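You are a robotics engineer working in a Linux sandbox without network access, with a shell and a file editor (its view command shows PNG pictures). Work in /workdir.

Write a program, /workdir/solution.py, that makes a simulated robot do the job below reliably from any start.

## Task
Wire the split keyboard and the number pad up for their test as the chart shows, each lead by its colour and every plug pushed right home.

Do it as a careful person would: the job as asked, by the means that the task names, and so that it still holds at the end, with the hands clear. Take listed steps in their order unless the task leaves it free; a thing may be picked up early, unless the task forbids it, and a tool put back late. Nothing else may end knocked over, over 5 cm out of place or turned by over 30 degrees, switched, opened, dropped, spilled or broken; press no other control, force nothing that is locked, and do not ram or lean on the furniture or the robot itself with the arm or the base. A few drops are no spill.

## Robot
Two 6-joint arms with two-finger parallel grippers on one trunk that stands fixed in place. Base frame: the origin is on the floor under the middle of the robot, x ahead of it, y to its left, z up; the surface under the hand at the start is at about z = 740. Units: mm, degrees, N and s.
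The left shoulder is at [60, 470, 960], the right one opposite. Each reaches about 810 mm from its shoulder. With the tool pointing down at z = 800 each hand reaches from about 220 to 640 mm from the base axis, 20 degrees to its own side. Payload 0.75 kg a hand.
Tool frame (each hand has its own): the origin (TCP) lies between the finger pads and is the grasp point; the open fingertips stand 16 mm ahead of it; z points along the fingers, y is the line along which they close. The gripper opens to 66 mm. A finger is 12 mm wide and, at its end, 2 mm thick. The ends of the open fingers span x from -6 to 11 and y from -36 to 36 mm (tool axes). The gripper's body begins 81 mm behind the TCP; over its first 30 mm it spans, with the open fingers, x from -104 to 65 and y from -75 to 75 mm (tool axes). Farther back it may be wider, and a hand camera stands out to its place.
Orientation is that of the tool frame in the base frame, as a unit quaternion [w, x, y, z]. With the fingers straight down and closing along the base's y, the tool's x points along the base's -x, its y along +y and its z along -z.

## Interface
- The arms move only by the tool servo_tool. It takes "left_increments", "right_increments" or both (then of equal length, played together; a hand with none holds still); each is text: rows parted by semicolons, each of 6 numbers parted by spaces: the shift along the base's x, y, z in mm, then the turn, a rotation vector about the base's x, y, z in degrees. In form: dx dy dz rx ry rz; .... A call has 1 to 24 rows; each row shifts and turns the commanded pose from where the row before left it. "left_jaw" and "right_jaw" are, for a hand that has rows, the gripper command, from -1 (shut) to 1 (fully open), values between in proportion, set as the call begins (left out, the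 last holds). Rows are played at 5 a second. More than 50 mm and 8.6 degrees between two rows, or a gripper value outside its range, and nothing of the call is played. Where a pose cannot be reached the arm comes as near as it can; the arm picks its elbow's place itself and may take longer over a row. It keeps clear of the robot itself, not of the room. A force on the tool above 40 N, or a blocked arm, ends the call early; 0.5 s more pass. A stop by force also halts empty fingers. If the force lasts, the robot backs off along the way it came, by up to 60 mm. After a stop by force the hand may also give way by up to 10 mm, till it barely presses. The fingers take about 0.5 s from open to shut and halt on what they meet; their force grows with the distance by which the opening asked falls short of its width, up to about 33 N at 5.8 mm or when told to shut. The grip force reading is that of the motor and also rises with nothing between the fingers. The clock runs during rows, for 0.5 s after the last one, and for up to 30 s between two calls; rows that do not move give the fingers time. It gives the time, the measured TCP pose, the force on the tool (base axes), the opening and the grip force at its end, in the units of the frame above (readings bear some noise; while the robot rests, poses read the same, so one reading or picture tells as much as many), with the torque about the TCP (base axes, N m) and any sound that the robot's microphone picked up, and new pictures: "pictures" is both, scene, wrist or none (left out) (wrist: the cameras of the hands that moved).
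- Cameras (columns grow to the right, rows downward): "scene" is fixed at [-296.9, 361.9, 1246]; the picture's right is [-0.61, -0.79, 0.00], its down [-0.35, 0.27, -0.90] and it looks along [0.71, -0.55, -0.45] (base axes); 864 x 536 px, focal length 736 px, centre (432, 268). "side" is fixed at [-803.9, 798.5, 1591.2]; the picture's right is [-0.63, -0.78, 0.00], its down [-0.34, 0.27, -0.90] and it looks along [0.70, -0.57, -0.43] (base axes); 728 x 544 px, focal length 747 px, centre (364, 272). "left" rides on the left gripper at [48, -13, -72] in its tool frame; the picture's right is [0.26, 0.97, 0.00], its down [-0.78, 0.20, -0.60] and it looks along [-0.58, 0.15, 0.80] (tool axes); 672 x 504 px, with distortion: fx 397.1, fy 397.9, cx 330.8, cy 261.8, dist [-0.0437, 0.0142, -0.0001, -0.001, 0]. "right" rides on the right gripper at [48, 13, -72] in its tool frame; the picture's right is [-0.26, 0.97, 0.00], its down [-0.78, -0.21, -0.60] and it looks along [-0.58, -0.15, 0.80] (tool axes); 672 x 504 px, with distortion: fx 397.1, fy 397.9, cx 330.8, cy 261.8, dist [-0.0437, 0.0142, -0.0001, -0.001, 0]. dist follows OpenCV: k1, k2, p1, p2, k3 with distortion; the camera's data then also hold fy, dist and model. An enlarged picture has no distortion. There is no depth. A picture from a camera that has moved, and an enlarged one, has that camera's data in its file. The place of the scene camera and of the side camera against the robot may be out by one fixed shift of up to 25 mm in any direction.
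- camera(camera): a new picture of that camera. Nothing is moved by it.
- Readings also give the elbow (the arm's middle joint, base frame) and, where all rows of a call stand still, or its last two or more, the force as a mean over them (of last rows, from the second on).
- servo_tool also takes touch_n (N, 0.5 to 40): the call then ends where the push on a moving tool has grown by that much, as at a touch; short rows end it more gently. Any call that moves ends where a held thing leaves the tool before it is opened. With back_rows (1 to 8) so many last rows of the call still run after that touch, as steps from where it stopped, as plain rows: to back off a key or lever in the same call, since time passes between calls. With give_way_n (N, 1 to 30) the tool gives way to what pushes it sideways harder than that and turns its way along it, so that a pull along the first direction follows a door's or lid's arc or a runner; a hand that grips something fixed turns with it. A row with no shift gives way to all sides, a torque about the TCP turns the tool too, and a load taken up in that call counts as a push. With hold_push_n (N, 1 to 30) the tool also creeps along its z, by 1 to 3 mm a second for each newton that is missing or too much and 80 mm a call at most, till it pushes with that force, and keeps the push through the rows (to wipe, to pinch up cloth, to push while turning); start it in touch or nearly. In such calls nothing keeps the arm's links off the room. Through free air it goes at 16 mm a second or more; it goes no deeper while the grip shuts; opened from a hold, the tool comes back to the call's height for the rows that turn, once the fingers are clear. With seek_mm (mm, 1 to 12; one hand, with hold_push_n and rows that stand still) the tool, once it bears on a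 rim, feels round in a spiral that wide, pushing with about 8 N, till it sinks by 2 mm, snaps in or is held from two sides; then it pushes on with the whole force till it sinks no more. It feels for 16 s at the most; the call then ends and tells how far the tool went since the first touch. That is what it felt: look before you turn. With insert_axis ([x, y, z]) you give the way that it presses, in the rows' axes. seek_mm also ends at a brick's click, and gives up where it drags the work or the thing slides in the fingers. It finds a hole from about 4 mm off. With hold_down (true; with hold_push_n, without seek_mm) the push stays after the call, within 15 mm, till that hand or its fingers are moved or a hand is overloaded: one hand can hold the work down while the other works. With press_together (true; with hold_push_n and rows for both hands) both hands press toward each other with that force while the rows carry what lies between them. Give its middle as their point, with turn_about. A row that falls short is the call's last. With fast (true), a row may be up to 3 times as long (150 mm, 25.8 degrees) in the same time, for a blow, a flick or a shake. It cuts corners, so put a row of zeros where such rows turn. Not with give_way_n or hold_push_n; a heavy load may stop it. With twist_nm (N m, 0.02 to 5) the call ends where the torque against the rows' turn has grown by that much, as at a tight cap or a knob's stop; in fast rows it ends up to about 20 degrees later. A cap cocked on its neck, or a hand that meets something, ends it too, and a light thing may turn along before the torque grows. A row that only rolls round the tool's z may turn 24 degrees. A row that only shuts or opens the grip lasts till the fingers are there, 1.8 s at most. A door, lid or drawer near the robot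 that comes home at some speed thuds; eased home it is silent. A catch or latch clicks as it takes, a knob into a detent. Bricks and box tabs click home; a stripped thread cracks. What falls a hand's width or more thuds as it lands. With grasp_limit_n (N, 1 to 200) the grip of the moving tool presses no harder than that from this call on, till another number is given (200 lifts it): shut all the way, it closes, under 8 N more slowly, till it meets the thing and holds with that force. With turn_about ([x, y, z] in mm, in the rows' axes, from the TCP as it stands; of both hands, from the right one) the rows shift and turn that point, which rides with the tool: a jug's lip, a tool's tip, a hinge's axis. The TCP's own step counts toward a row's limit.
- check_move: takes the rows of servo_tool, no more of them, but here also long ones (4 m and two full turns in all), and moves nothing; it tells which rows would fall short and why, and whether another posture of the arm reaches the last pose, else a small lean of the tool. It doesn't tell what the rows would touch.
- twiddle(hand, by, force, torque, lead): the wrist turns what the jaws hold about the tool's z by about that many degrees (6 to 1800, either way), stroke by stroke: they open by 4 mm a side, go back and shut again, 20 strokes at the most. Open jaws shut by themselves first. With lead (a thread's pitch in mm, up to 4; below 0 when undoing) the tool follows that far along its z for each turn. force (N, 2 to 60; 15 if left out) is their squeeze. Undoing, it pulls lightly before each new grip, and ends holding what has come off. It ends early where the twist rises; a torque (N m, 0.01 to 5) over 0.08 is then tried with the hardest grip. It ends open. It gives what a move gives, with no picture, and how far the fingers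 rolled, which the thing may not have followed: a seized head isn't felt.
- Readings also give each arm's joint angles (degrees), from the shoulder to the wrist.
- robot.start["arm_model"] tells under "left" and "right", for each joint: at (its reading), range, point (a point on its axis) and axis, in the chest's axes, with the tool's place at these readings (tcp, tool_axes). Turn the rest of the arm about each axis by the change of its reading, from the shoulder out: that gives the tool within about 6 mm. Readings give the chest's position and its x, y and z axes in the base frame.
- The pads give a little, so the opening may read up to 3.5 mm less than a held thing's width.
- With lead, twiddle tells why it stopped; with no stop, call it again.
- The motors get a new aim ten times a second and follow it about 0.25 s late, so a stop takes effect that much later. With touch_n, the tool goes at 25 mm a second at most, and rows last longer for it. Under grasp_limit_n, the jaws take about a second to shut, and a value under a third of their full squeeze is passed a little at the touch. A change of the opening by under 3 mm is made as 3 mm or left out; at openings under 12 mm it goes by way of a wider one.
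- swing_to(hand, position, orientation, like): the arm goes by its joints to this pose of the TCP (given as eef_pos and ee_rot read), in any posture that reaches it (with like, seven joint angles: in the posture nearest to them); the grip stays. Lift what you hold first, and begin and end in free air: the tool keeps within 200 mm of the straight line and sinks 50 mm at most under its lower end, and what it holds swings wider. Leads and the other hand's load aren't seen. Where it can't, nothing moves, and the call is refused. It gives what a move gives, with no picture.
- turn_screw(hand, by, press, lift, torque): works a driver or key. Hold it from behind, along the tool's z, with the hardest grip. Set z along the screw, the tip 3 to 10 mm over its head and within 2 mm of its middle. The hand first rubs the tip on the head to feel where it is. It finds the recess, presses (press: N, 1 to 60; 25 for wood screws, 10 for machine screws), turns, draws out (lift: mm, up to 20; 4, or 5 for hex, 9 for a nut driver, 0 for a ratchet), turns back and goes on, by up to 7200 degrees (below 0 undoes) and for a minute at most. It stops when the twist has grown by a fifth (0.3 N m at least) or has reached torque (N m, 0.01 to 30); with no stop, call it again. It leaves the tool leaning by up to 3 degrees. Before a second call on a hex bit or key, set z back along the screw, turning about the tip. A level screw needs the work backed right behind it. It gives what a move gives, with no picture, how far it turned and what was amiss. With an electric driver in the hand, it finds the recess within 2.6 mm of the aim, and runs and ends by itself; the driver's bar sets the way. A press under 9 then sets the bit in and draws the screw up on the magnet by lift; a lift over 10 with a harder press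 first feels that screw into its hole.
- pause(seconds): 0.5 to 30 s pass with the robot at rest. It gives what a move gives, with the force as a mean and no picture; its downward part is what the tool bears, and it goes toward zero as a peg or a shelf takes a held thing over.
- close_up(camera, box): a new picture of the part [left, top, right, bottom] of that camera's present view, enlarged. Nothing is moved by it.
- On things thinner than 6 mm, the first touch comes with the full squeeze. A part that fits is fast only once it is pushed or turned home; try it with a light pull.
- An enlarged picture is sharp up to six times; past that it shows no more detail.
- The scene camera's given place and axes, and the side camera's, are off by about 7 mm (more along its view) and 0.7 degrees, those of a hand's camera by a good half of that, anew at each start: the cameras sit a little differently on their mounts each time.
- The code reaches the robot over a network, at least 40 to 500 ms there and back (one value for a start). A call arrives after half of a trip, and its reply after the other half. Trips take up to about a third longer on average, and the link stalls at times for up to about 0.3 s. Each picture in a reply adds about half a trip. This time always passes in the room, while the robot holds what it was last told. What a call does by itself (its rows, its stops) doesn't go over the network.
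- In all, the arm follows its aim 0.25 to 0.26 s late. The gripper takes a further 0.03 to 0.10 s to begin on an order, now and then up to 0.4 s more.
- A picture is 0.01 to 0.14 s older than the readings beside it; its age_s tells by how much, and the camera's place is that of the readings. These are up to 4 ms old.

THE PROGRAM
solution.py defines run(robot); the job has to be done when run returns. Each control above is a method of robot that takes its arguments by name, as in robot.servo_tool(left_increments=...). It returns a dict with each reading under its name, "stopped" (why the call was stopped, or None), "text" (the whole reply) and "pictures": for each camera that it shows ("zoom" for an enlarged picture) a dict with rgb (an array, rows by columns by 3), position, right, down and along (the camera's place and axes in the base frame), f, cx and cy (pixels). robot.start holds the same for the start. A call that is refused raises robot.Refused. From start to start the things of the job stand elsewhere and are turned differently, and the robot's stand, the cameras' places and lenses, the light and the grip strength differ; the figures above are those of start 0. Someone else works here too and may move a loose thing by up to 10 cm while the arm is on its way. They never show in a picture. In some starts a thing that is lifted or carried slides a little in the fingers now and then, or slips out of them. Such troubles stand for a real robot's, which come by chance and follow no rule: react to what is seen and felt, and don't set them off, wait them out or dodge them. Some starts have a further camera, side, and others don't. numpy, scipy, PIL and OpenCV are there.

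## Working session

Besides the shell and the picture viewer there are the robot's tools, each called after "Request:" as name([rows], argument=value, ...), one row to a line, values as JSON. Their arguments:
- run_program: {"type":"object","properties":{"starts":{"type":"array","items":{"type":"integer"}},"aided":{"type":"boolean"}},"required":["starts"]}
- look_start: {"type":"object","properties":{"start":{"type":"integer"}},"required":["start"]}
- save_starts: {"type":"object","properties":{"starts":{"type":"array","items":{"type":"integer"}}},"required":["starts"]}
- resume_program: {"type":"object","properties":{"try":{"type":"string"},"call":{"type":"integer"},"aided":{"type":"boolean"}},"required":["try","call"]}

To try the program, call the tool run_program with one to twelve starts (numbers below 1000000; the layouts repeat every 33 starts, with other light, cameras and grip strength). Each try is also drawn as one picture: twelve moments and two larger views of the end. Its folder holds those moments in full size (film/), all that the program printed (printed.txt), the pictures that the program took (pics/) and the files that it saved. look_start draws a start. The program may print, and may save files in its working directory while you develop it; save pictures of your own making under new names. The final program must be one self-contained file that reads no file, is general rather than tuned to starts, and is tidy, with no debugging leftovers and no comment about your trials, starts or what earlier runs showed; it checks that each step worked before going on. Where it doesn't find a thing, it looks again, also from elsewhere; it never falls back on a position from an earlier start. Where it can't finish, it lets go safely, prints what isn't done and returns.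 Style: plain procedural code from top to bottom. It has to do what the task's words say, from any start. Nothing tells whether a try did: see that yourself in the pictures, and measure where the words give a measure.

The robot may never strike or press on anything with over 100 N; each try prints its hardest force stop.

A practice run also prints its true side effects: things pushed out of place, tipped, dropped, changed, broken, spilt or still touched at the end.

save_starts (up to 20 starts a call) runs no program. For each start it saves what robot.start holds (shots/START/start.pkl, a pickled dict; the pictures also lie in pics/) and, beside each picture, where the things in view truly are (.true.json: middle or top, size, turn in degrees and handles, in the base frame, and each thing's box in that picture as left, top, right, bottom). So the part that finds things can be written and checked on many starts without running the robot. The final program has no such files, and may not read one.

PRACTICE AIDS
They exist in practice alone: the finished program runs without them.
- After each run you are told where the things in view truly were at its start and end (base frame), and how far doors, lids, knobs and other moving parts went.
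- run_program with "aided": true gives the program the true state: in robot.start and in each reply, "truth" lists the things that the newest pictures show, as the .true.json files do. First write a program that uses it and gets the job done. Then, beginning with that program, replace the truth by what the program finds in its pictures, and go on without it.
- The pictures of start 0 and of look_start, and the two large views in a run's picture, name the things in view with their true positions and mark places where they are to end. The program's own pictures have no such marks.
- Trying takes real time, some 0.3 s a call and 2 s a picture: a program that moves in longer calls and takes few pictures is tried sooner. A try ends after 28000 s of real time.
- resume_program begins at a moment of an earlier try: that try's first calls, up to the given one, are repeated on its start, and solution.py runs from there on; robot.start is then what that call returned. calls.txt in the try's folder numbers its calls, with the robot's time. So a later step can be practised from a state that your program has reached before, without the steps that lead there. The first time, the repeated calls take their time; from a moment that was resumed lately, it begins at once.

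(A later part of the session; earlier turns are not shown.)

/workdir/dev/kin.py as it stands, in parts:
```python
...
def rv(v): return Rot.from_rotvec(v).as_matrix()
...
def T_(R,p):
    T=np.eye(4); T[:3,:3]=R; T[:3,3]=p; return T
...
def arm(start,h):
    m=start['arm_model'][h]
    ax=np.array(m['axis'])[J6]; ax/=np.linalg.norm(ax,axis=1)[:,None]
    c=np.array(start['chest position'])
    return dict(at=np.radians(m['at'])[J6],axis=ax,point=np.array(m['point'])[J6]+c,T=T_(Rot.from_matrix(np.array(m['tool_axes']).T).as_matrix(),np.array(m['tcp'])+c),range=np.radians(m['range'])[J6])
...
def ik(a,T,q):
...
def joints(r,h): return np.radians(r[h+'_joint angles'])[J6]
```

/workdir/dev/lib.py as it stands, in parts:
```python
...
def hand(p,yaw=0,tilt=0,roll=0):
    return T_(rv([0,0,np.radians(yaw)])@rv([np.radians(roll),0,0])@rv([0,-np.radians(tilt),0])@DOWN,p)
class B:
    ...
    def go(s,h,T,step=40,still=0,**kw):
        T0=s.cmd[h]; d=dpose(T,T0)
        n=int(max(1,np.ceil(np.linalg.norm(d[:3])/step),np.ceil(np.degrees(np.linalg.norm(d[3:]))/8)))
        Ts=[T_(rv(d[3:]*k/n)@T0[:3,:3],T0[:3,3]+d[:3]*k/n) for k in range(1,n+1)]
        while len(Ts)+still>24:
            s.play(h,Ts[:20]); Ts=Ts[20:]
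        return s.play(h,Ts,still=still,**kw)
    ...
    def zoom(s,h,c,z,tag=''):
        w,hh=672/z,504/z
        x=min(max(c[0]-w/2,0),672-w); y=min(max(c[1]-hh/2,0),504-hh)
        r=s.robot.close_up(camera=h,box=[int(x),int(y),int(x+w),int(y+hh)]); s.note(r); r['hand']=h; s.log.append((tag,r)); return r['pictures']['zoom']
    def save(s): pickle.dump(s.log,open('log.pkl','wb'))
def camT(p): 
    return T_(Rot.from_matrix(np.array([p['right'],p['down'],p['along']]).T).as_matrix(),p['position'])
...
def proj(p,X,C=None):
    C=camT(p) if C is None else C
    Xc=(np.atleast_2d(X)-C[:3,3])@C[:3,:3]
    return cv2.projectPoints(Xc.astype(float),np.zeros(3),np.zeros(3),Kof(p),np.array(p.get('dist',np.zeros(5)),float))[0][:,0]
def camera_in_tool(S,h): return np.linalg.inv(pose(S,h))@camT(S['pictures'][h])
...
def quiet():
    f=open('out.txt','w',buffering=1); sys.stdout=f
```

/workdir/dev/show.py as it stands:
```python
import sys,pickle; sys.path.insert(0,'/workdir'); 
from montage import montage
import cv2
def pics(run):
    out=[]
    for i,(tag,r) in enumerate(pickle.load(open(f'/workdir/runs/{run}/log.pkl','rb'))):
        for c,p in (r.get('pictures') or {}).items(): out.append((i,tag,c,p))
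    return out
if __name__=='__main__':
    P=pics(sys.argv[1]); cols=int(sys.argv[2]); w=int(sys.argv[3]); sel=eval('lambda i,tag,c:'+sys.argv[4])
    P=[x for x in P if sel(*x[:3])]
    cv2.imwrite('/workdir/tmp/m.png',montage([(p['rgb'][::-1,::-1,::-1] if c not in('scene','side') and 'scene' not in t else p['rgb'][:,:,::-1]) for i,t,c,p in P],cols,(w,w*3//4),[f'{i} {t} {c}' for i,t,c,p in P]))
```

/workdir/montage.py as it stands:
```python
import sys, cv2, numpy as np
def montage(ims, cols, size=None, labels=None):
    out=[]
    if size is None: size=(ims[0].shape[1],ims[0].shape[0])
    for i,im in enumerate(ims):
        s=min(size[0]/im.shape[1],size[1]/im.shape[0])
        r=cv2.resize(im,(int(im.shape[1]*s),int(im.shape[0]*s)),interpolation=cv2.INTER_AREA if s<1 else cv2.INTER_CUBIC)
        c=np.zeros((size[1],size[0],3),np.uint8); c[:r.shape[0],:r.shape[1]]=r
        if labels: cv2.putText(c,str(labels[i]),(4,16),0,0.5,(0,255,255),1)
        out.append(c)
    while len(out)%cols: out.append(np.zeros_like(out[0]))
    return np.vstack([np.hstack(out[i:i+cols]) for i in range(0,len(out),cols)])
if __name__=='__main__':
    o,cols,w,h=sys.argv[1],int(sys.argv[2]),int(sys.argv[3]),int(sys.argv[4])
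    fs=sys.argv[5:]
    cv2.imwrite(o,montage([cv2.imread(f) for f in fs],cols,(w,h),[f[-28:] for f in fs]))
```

```bash
cd /workdir
python3 - <<'EOF'
import sys; sys.path.insert(0,'dev')
from show import *
A=pics('005_start0'); B=pics('004_start0')
sel=[x for x in A if x[1]=='psu' and x[2]=='zoom'][1::3]+[x for x in B if x[0] in (4,10,17,23)]
print([(x[0],x[1],x[2]) for x in sel])
cv2.imwrite('tmp/m.png',montage([p['rgb'][:,:,::-1] for i,t,c,p in sel],3,(672,506),[f'{i} {t} {c}' for i,t,c,p in sel]))
EOF
```

```text
[(122, 'psu', 'zoom'), (128, 'psu', 'zoom'), (4, 'rh', 'zoom'), (10, 'lh', 'zoom'), (17, 'pad', 'zoom'), (23, 'tester', 'zoom')]
```

View /workdir/tmp/m.png

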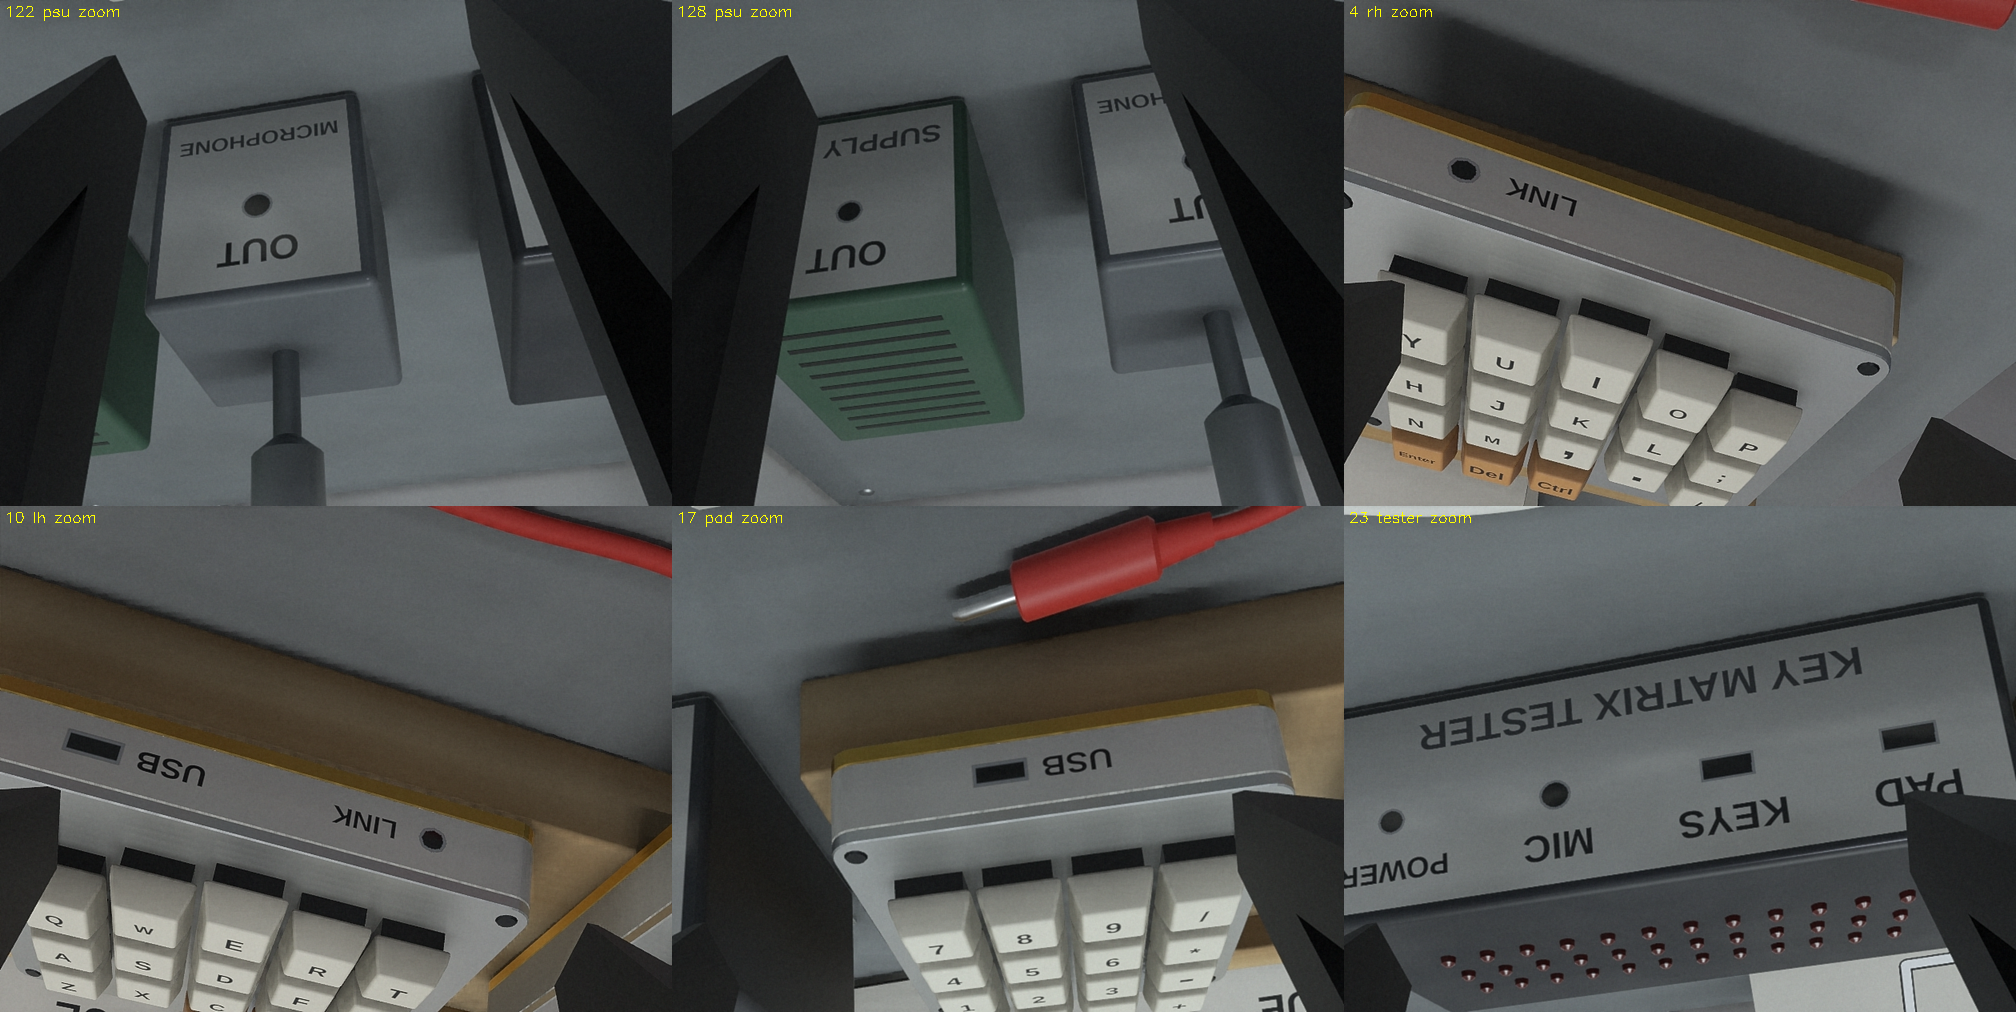

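```bash
cd /workdir; cat > solution.py <<'EOF'
import sys; sys.path.insert(0,'/workdir/dev')
from lib import *
def run(robot):
    quiet(); b=B(robot)
    try: main(b)
    finally: b.save()
def main(b):
    S=b.robot.start
    kb=[t for t in b.truth.values() if t['name']=='left keyboard half'][0]['centre']
    T0=list(b.truth.values())
    def plug(name,side):
        return sorted([t for t in T0 if t['name']==name],key=lambda t:side*t['centre'][1])[-1]
    def view(h,X,dist,yaw,tilt,px,tag):
        CT=camera_in_tool(S,h); R=hand([0,0,0],yaw,tilt)[:3,:3]
        ray=np.array([(px[0]-331)/397,(px[1]-262)/397,1]); ray*=dist/np.linalg.norm(ray)
        T=T_(R,np.array(X)-R@(CT[:3,:3]@ray+CT[:3,3]))
        q,e=ik(b.arm[h],T,joints(b.r,h))
        if e>0.1 or abs(q[4])<0.25: print('unreachable',tag,T[:3,3]); return
        return b.go(h,T,still=2,pictures='wrist',tag=tag)['pictures'][h]
    def centre(p,col):
        pass
    x=kb[0]-52; y=kb[1]
    for tilt in (0,15):
      for xx,yy in ((300,250),(300,30)):
        b.go('left',hand([xx,yy,1000],0,tilt),still=2,pictures='wrist',tag='over')
    def dev(h,name,X,d,z):
        for yaw,tilt in ((0,0),(0,20),(15,10)):
            if view(h,X,d,yaw,tilt,(331,300),name) is not None: b.zoom(h,(331,310),z,name)
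    def plugs(h,name,side):
        t=plug(name,side); yaw=(t['yaw']+90+180)%360-180
        for dy,tilt,row,d in ((0,-10,110,160),(-yaw,0,110,160),(-yaw,20,260,170)):
            p=view(h,t['centre'],d,np.clip(yaw,-80,80)+dy*80/90,tilt,(331,row),name)
            if p is not None: b.zoom(h,(331,row),3,name)
    dev('left','rh',[x-10,y+143,780],200,2.1); dev('left','lh',[x,y,780],200,2.1)
    plugs('left','red small jack plug',1); plugs('left','yellow narrow usb plug',1)
    b.go('left',hand([300,250,950]))
    for tilt in (0,15):
      for xx,yy in ((300,-450),(300,-200)):
        b.go('right',hand([xx,yy,1000],0,tilt),still=2,pictures='wrist',tag='over')
    dev('right','pad',[x,y-131,780],200,2.3); dev('right','tester',[x,y-290,775],290,2.2); dev('right','mic',[x,y-425,772],170,2.6); dev('right','psu',[x,y-505,772],170,2.6)
    plugs('right','white large jack plug',1); plugs('right','black power plug',1); plugs('right','blue wide usb plug',1)
EOF
```

```text
(no output)
```

Request:
run_program(starts=[1,19,26], aided=true)

```text
start 1: the program ran to its end; ended at 102 s after 73 calls; force stops 0; side effects: none; picture: runs/006_start1/film.png
truly, at the start (base frame, mm): red test lead middle [460.0, 142.0, 743.0]; red small jack plug middle [467.0, 296.0, 745.0], turned -3.0 degrees; red small jack plug middle [455.0, -12.0, 745.0], turned 178.0 degrees; blue test lead middle [285.0, -109.0, 742.0]; blue narrow usb plug middle [295.0, 131.0, 744.0], turned -2.0 degrees; blue wide usb plug middle [276.0, -350.0, 745.0], turned 178.0 degrees; yellow test lead middle [323.0, 27.0, 743.0]; yellow narrow usb plug middle [323.0, 193.0, 744.0], turned 0.0 degrees; yellow wide usb plug middle [322.0, -139.0, 745.0], turned 180.0 degrees; white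 test lead middle [406.0, -274.0, 743.0]; white large jack plug middle [393.0, -107.0, 747.0], turned 5.0 degrees; white large jack plug middle [421.0, -440.0, 747.0], turned -175.0 degrees; black test lead middle [249.0, -243.0, 743.0]; black power plug middle [250.0, -67.0, 746.0], turned 0.0 degrees; black power plug middle [249.0, -420.0, 746.0], turned 180.0 degrees; left keyboard half middle [522.0, 75.0, 786.0], turned 90.0 degrees
truly, at the end (base frame, mm): red test lead middle [460.0, 142.0, 743.0]; red small jack plug middle [467.0, 296.0, 745.0], turned -3.0 degrees; red small jack plug middle [455.0, -12.0, 745.0], turned 178.0 degrees; blue test lead middle [285.0, -109.0, 742.0]; blue narrow usb plug middle [295.0, 131.0, 744.0], turned -2.0 degrees; blue wide usb plug middle [276.0, -350.0, 745.0], turned 178.0 degrees; yellow test lead middle [323.0, 27.0, 743.0]; yellow narrow usb plug middle [323.0, 193.0, 744.0], turned 0.0 degrees; yellow wide usb plug middle [322.0, -139.0, 745.0], turned 180.0 degrees; white test lead middle [406.0, -274.0, 743.0]; white large jack plug middle [393.0, -107.0, 747.0], turned 5.0 degrees; white large jack plug middle [421.0, -440.0, 747.0], turned -175.0 degrees; black test lead middle [249.0, -243.0, 743.0]; black power plug middle [250.0, -67.0, 746.0], turned 0.0 degrees; black power plug middle [249.0, -420.0, 746.0], turned 180.0 degrees; right keyboard half middle [494.0, 219.0, 785.0], turned 87.0 degrees

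start 19: the program ran to its end; ended at 97 s after 73 calls; force stops 1, the hardest at 47 N; side effects: none; picture: runs/006_start19/film.png
truly, at the start (base frame, mm): red test lead middle [439.0, 130.0, 743.0]; red small jack plug middle [441.0, 284.0, 745.0], turned -1.0 degrees; red small jack plug middle [438.0, -24.0, 745.0], turned 180.0 degrees; blue test lead middle [292.0, 52.0, 742.0]; blue narrow usb plug middle [280.0, 292.0, 744.0], turned 3.0 degrees; blue wide usb plug middle [303.0, -189.0, 745.0], turned -177.0 degrees; yellow test lead middle [375.0, 132.0, 743.0]; yellow narrow usb plug middle [387.0, 297.0, 744.0], turned -4.0 degrees; yellow wide usb plug middle [362.0, -34.0, 745.0], turned 176.0 degrees; white test lead middle [438.0, -275.0, 743.0]; white large jack plug middle [441.0, -108.0, 747.0], turned -1.0 degrees; white large jack plug middle [438.0, -442.0, 747.0], turned 180.0 degrees; black test lead middle [303.0, -387.0, 743.0]; black power plug middle [349.0, -217.0, 746.0], turned -15.0 degrees; black power plug middle [257.0, -558.0, 746.0], turned 165.0 degrees; left keyboard half middle [522.0, 75.0, 786.0], turned 90.0 degrees
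truly, at the end (base frame, mm): red test lead middle [439.0, 130.0, 743.0]; red small jack plug middle [441.0, 284.0, 745.0], turned -1.0 degrees; red small jack plug middle [438.0, -24.0, 745.0], turned 180.0 degrees; blue test lead middle [292.0, 52.0, 742.0]; blue narrow usb plug middle [280.0, 292.0, 744.0], turned 3.0 degrees; blue wide usb plug middle [303.0, -189.0, 745.0], turned -177.0 degrees; yellow test lead middle [375.0, 132.0, 743.0]; yellow narrow usb plug middle [387.0, 297.0, 744.0], turned -4.0 degrees; yellow wide usb plug middle [362.0, -34.0, 745.0], turned 176.0 degrees; white test lead middle [438.0, -275.0, 743.0]; white large jack plug middle [441.0, -108.0, 747.0], turned -1.0 degrees; white large jack plug middle [438.0, -442.0, 747.0], turned 180.0 degrees; black test lead middle [303.0, -387.0, 743.0]; black power plug middle [349.0, -217.0, 746.0], turned -15.0 degrees; black power plug middle [257.0, -558.0, 746.0], turned 165.0 degrees; right keyboard half middle [506.0, 211.0, 786.0], turned 91.0 degrees

start 26: the program ran to its end; ended at 109 s after 73 calls; force stops 0; side effects: none; picture: runs/006_start26/film.png
truly, at the start (base frame, mm): red test lead middle [383.0, 111.0, 743.0]; red small jack plug middle [422.0, 260.0, 745.0], turned -15.0 degrees; red small jack plug middle [345.0, -38.0, 745.0], turned 166.0 degrees; blue test lead middle [324.0, -86.0, 742.0]; blue narrow usb plug middle [381.0, 147.0, 744.0], turned -22.0 degrees; blue wide usb plug middle [288.0, -325.0, 745.0], turned 172.0 degrees; yellow test lead middle [330.0, 64.0, 743.0]; yellow narrow usb plug middle [355.0, 227.0, 744.0], turned -12.0 degrees; yellow wide usb plug middle [304.0, -100.0, 745.0], turned 171.0 degrees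; white test lead middle [393.0, -307.0, 743.0]; white large jack plug middle [376.0, -140.0, 747.0], turned 6.0 degrees; white large jack plug middle [413.0, -472.0, 747.0], turned -174.0 degrees; black test lead middle [387.0, -415.0, 744.0]; black power plug middle [426.0, -242.0, 746.0], turned -13.0 degrees; black power plug middle [347.0, -587.0, 746.0], turned 167.0 degrees; left keyboard half middle [522.0, 75.0, 786.0], turned 90.0 degrees
truly, at the end (base frame, mm): red test lead middle [383.0, 111.0, 743.0]; red small jack plug middle [422.0, 260.0, 745.0], turned -15.0 degrees; red small jack plug middle [345.0, -38.0, 745.0], turned 166.0 degrees; blue test lead middle [324.0, -86.0, 742.0]; blue narrow usb plug middle [381.0, 147.0, 744.0], turned -22.0 degrees; blue wide usb plug middle [288.0, -325.0, 745.0], turned 172.0 degrees; yellow test lead middle [330.0, 64.0, 743.0]; yellow narrow usb plug middle [355.0, 227.0, 744.0], turned -12.0 degrees; yellow wide usb plug middle [304.0, -100.0, 745.0], turned 171.0 degrees; white test lead middle [393.0, -307.0, 743.0]; white large jack plug middle [376.0, -140.0, 747.0], turned 6.0 degrees; white large jack plug middle [413.0, -472.0, 747.0], turned -174.0 degrees; black test lead middle [387.0, -415.0, 744.0]; black power plug middle [426.0, -242.0, 746.0], turned -13.0 degrees; black power plug middle [347.0, -587.0, 746.0], turned 167.0 degrees; right keyboard half middle [510.0, 222.0, 786.0], turned 90.0 degrees
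```

```bash
cd /workdir; grep -hE "force|reach|block" runs/006_*/out.txt | cut -c1-200 | head; python3 dev/show.py 006_start19 6 330 "c=='zoom'"
```

```text
unreachable psu [ 393.97 -413.85  801.04]
black power plug right [182.27 -54.22 789.58] err [25.73 -9.98 11.42 -0.9   5.41 -0.16] F [2.9, 7.0, 1.1] w 66.0  t 92.1 real 2.1 right hand out of reach, approached as far as the arm can: row 3 (row 
unreachable psu [ 392.99 -413.37  801.17]
white large jack plug right [445.96 -88.5  826.36] err [ -7.46 -49.7   -1.36  -2.75   3.36  -7.59] F [-29.4, -29.77, 18.15] w 65.5 stopped in row 11 (right hand): the force on the tool passed its limi
unreachable psu [ 393.04 -414.18  800.71]
blue wide usb plug right [ 218.32 -321.16  788.24] err [ 7.48 -2.34 10.46 -0.05  1.54 -0.11] F [2.9, 1.2, -0.2] w 66.0  t 108.0 real 2.2 right hand out of reach, approached as far as the arm can: row 
```

View /workdir/tmp/m.png

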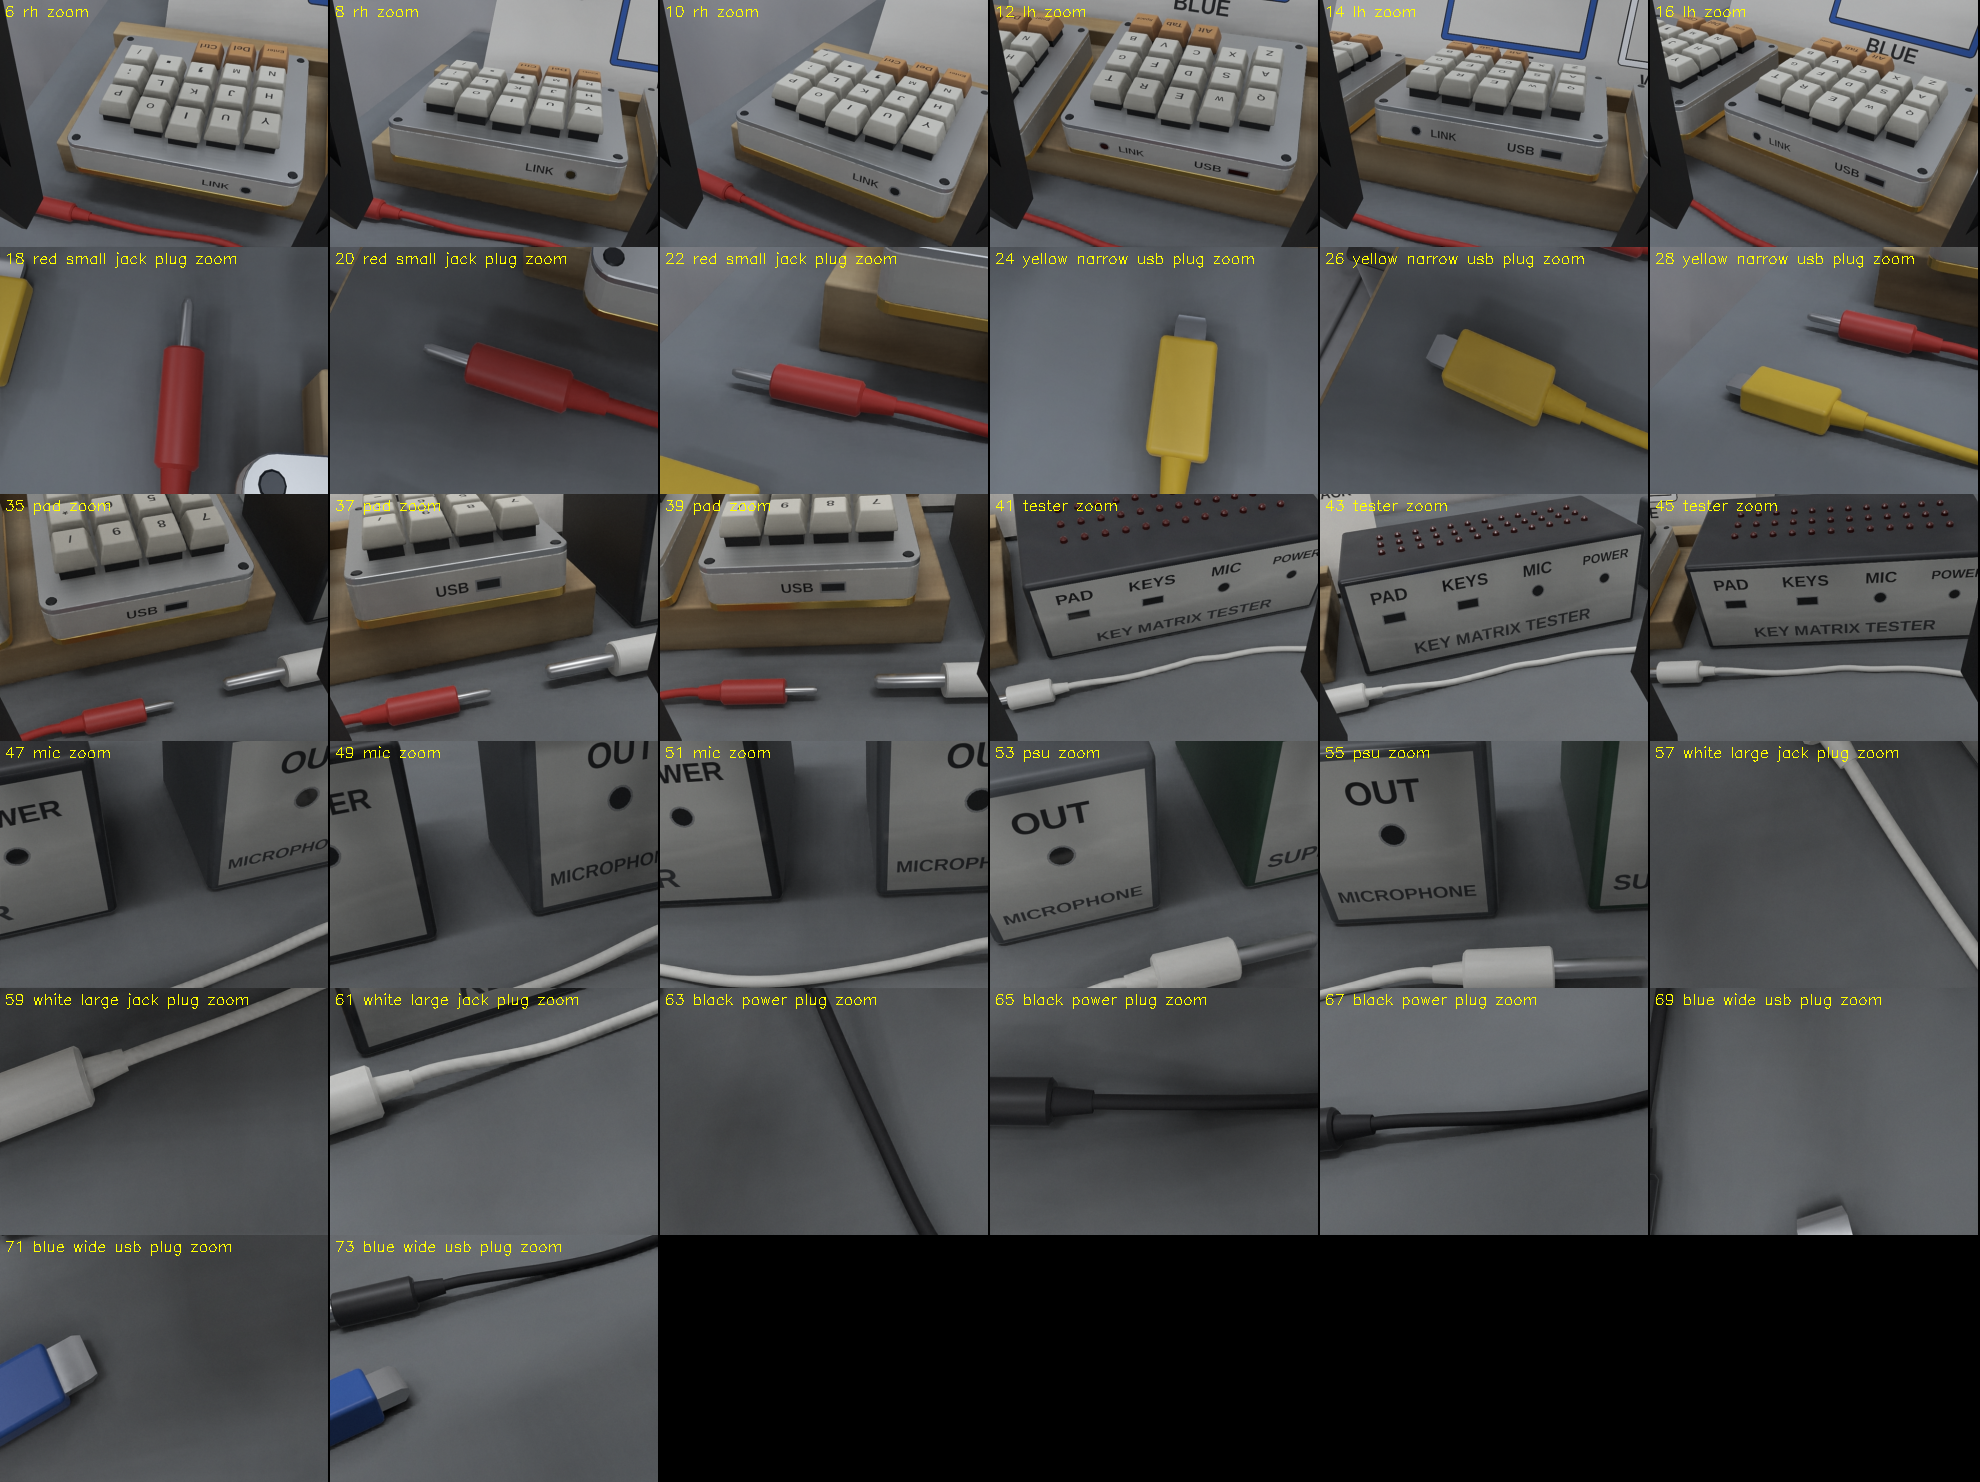

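```bash
cd /workdir; python3 - <<'EOF'
import sys; sys.path.insert(0,'dev')
from show import *
import numpy as np
def get(run,i): return [x for x in pics(run) if x[0]==i][0]
sel=[get('006_start19',6),get('006_start19',12),get('006_start19',43),get('006_start1',35),get('006_start1',53),get('006_start26',53)]
ims=[]
for i,t,c,p in sel:
    im=p['rgb'][:,:,::-1].copy(); im=np.clip(im*1.4,0,255).astype(np.uint8)
    for x in range(0,672,100):
        for y in range(0,506,100): cv2.drawMarker(im,(x,y),(0,255,0),0,6)
    ims.append(im)
cv2.imwrite('tmp/m.png',montage(ims,3,(672,506),[f'{i} {t} {c}' for i,t,c,p in sel]))
print([x[3]['rgb'].shape for x in sel])
EOF
```

```text
[(506, 672, 3), (506, 672, 3), (506, 672, 3), (506, 672, 3), (506, 672, 3), (506, 672, 3)]
```

View /workdir/tmp/m.png

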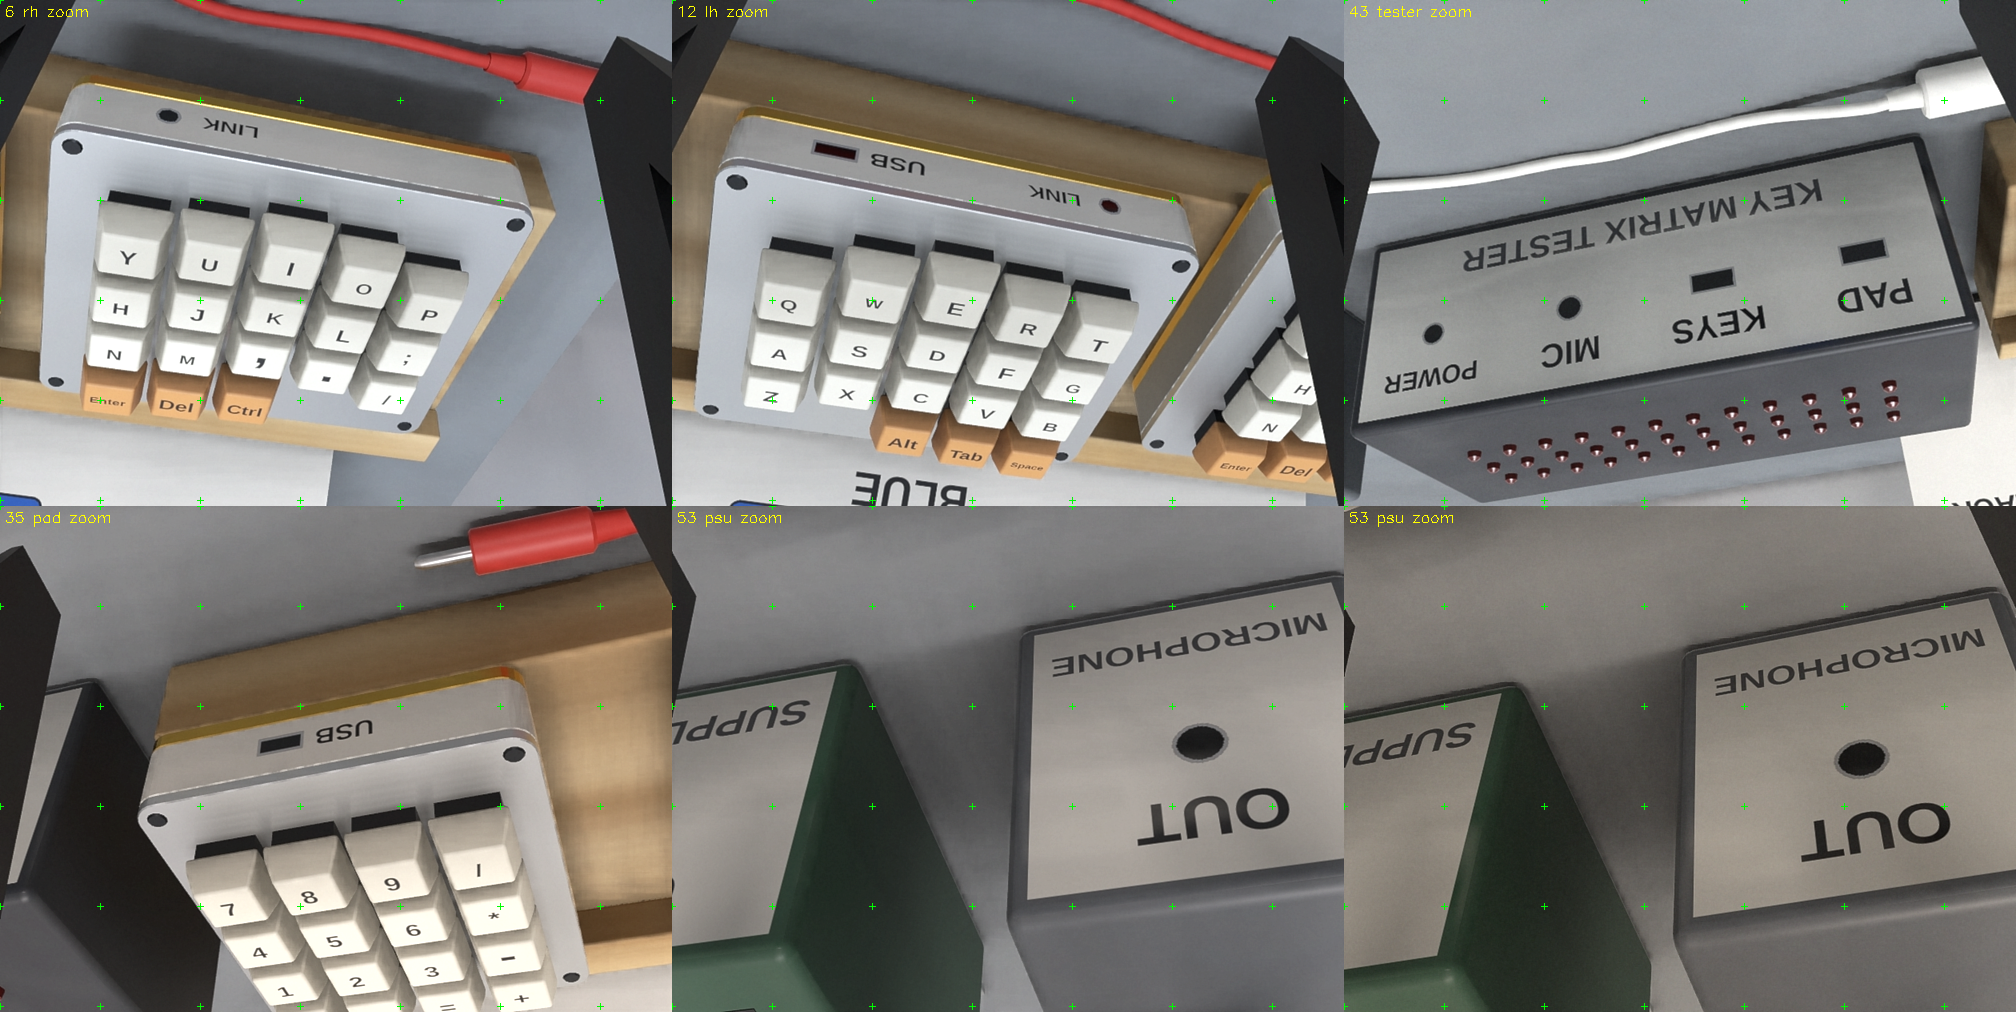

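```bash
cd /workdir; cat > dev/m0.py <<'EOF'
import sys; sys.path.insert(0,'/workdir/dev')
from lib import *
from show import pics, montage
from scipy.optimize import least_squares
def get(run,i): return [x for x in pics(run) if x[0]==i][0][3]
def exp6(x): return T_(rv(x[3:6]),x[:3])
def fit(p,px,model,a0,W0):
    C=camT(p)
    def res(x):
        W=T_(rv(x[3:6]),x[:3]); X=model(x[6:])@W[:3,:3].T+W[:3,3]
        return (proj(p,X)-px).ravel()
    s=least_squares(res,np.r_[W0,0,0,0,a0]); print('pos',s.x[:3],'rot',np.degrees(s.x[3:6]),'par',s.x[6:],'res',np.abs(s.fun).max())
    return exp6(s.x),s.x[6:]
def rect(p,W,o,eu,ev,ur,vr,res):
    u,v=np.meshgrid(np.arange(ur[0],ur[1],1/res),np.arange(vr[0],vr[1],1/res))
    X=np.array(o)+u[...,None]*eu+v[...,None]*ev
    m=proj(p,X.reshape(-1,3)@W[:3,:3].T+W[:3,3]).reshape(*u.shape,2).astype(np.float32)
    return cv2.remap(p['rgb'],m[...,0],m[...,1],cv2.INTER_CUBIC)
def grid(im,ur,vr,res,step=10):
    im=np.clip(im[:,:,::-1]*1.4,0,255).astype(np.uint8).copy()
    for u in range(int(np.ceil(ur[0]/step)*step),int(ur[1]),step):
        for v in range(int(np.ceil(vr[0]/step)*step),int(vr[1]),step):
            cv2.drawMarker(im,(int(round((u-ur[0])*res)),int(round((v-vr[0])*res))),(0,255,0) if u or v else (0,0,255),0,5)
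    return im
if __name__=='__main__':
    out=[]
    for run,i,px,w in (('006_start19',6,[(72,147),(516,225),(56,381),(404,426)],55),('006_start19',12,[(65,182),(509,266),(39,409),(390,456)],55)):
        p=get(run,i)
        W,a=fit(p,np.array(px,float),lambda a:np.array([[5,-w,0],[5,w,0],[5+a[0],-w,0],[5+a[0],w,0]]),[94],[470,150,787])
        out.append(grid(rect(p,W,[0,0,0],np.array([0,-1,0]),np.array([0,0,-1]),(-70,70),(-10,25),7),(-70,70),(-10,25),7))
        out.append(grid(rect(p,W,[0,0,0],np.array([0,-1,0]),np.array([-1,0,0]),(-70,70),(-20,15),7),(-70,70),(-20,15),7))
    p=get('006_start19',43)
    W,a=fit(p,np.array([(36,250),(573,140),(620,312),(15,422)],float),lambda a:np.array([[0,-a[0],-27],[0,a[0],-27],[0,a[0],27],[0,-a[0],27]]),[90],[470,-210,770])
    out.append(grid(rect(p,W,[0,0,0],np.array([0,-1,0]),np.array([0,0,-1]),(-98,98),(-35,35),5),(-98,98),(-35,35),5))
    p=get('005_start0',122)
    W,a=fit(p,np.array([(169,127),(347,100),(361,265),(155,299)],float),lambda a:np.array([[0,-a[0],-27],[0,a[0],-27],[0,a[0],27],[0,-a[0],27]]),[24],[470,-420,770])
    out.append(grid(rect(p,W,[0,0,0],np.array([0,-1,0]),np.array([0,0,-1]),(-98,98),(-35,35),5),(-98,98),(-35,35),5))
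    cv2.imwrite('/workdir/tmp/m.png',montage(out,2,(980,350)))
EOF
python3 dev/m0.py
```

```text
pos [449.53 208.61 784.24] rot [-2.34  2.36  0.84] par [94.4] res 0.20556790240627265
pos [465.11  73.38 782.98] rot [-2.14  2.51 -0.88] par [93.56] res 0.06995863575468775
pos [ 439.42 -224.41  802.18] rot [-0.42 -0.36  0.73] par [84.89] res 2.096355131335031
pos [ 446.87 -449.86  791.1 ] rot [ 0.97  0.62 -3.39] par [25.46] res 1.8219440579113098
```

View /workdir/tmp/m.png

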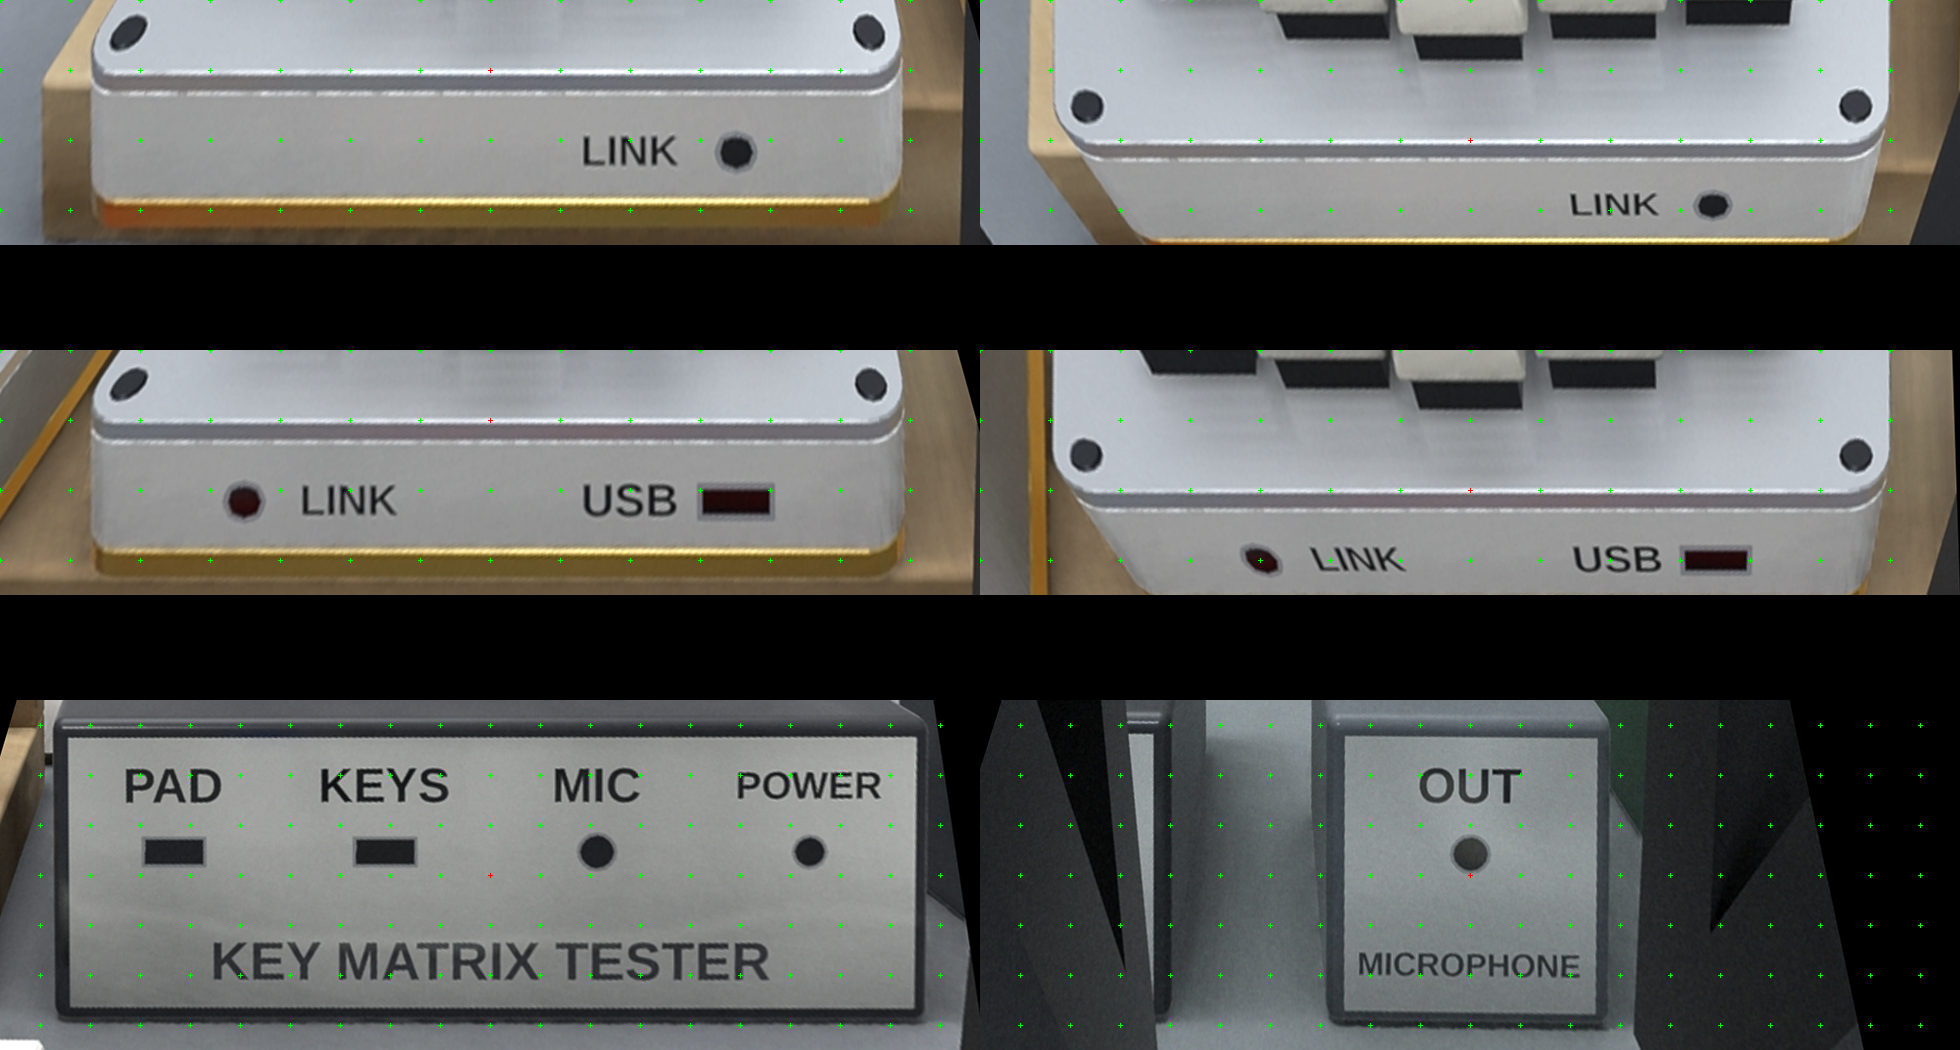

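```bash
cd /workdir; cat > dev/m1.py <<'EOF'
import sys; sys.path.insert(0,'/workdir/dev')
from m0 import *
from PIL import Image, ImageDraw, ImageFont
def lettering(text):
    im=Image.new('L',(70*len(text),130)); ImageDraw.Draw(im).text((10,10),text,255,ImageFont.load_default(80),stroke_width=2)
    return np.array(im.crop(im.getbbox()))
p=get('006_start19',43)
W,a=fit(p,np.array([(36,250),(573,140),(620,312),(15,422)],float),lambda a:np.array([[0,-100,-a[0]],[0,100,-a[0]],[0,100,a[0]],[0,-100,a[0]]]),[32],[470,-210,770])
im=rect(p,W,[0,0,0],np.array([0,-1,0]),np.array([0,0,-1]),(-105,105),(-35,35),8)
g=cv2.cvtColor(im,cv2.COLOR_RGB2GRAY); m=(g<cv2.GaussianBlur(g,(0,0),30)*0.72).astype(np.uint8)
n,l,st,c=cv2.connectedComponentsWithStats(cv2.morphologyEx(m,cv2.MORPH_CLOSE,np.ones((1,36))))
ov=im.copy()
words=iter(['PAD','KEYS','MIC','POWER'])
for s in sorted(st[1:].tolist(),key=lambda s:(s[1]//60,s[0])):
    if s[4]>1500 and s[2]<1400:
        print(np.array([s[0]+s[2]/2-0.5,s[1]+s[3]/2-0.5])/8-[105,35],np.array(s[2:4])/8)
        w=next(words) if s[1]<120 else 'KEY MATRIX TESTER' if s[2]>900 else None
        if w:
            t=cv2.resize(lettering(w),tuple(s[2:4]),interpolation=cv2.INTER_AREA)
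            print(w,np.corrcoef(t.ravel(),g[s[1]:s[1]+s[3],s[0]:s[0]+s[2]].ravel())[0,1])
            ov[s[1]:s[1]+s[3],s[0]:s[0]+s[2],0]=t
P=[x for x in pics('006_start26') if x[0] in (52,54)]+[x for x in pics('004_start0') if x[0]==36]
cv2.imwrite('/workdir/tmp/m.png',np.vstack([cv2.resize(ov[:,:,::-1],(2016,672)),np.hstack([np.clip(x[3]['rgb'][:,:,::-1]*1.5,0,255).astype(np.uint8) for x in P])]))
EOF
python3 dev/m1.py
```

```text
pos [ 478.44 -234.46  783.01] rot [-0.42 -0.36  0.73] par [31.81] res 2.0963413733776406
[-74.56 -21.12] [22.25  7.88]
PAD -0.8837574462045821
[-24.75 -21.25] [29.88  8.12]
KEYS -0.8594473807773447
[ 25.25 -21.25] [19.88  8.12]
MIC -0.7513557957701417
[ 75.19 -21.19] [33.5  6.5]
POWER -0.7381054879553774
[-74.38  -5.56] [13.88  6.  ]
[-24.69  -5.56] [14.  6.]
[25.25 -5.56] [8.12 7.75]
[75.31 -5.62] [7.25 6.88]
[-52.62  20.12] [24.88  8.62]
[-12.06  20.25] [46.75  8.62]
[40.56 20.31] [50.    8.75]
```

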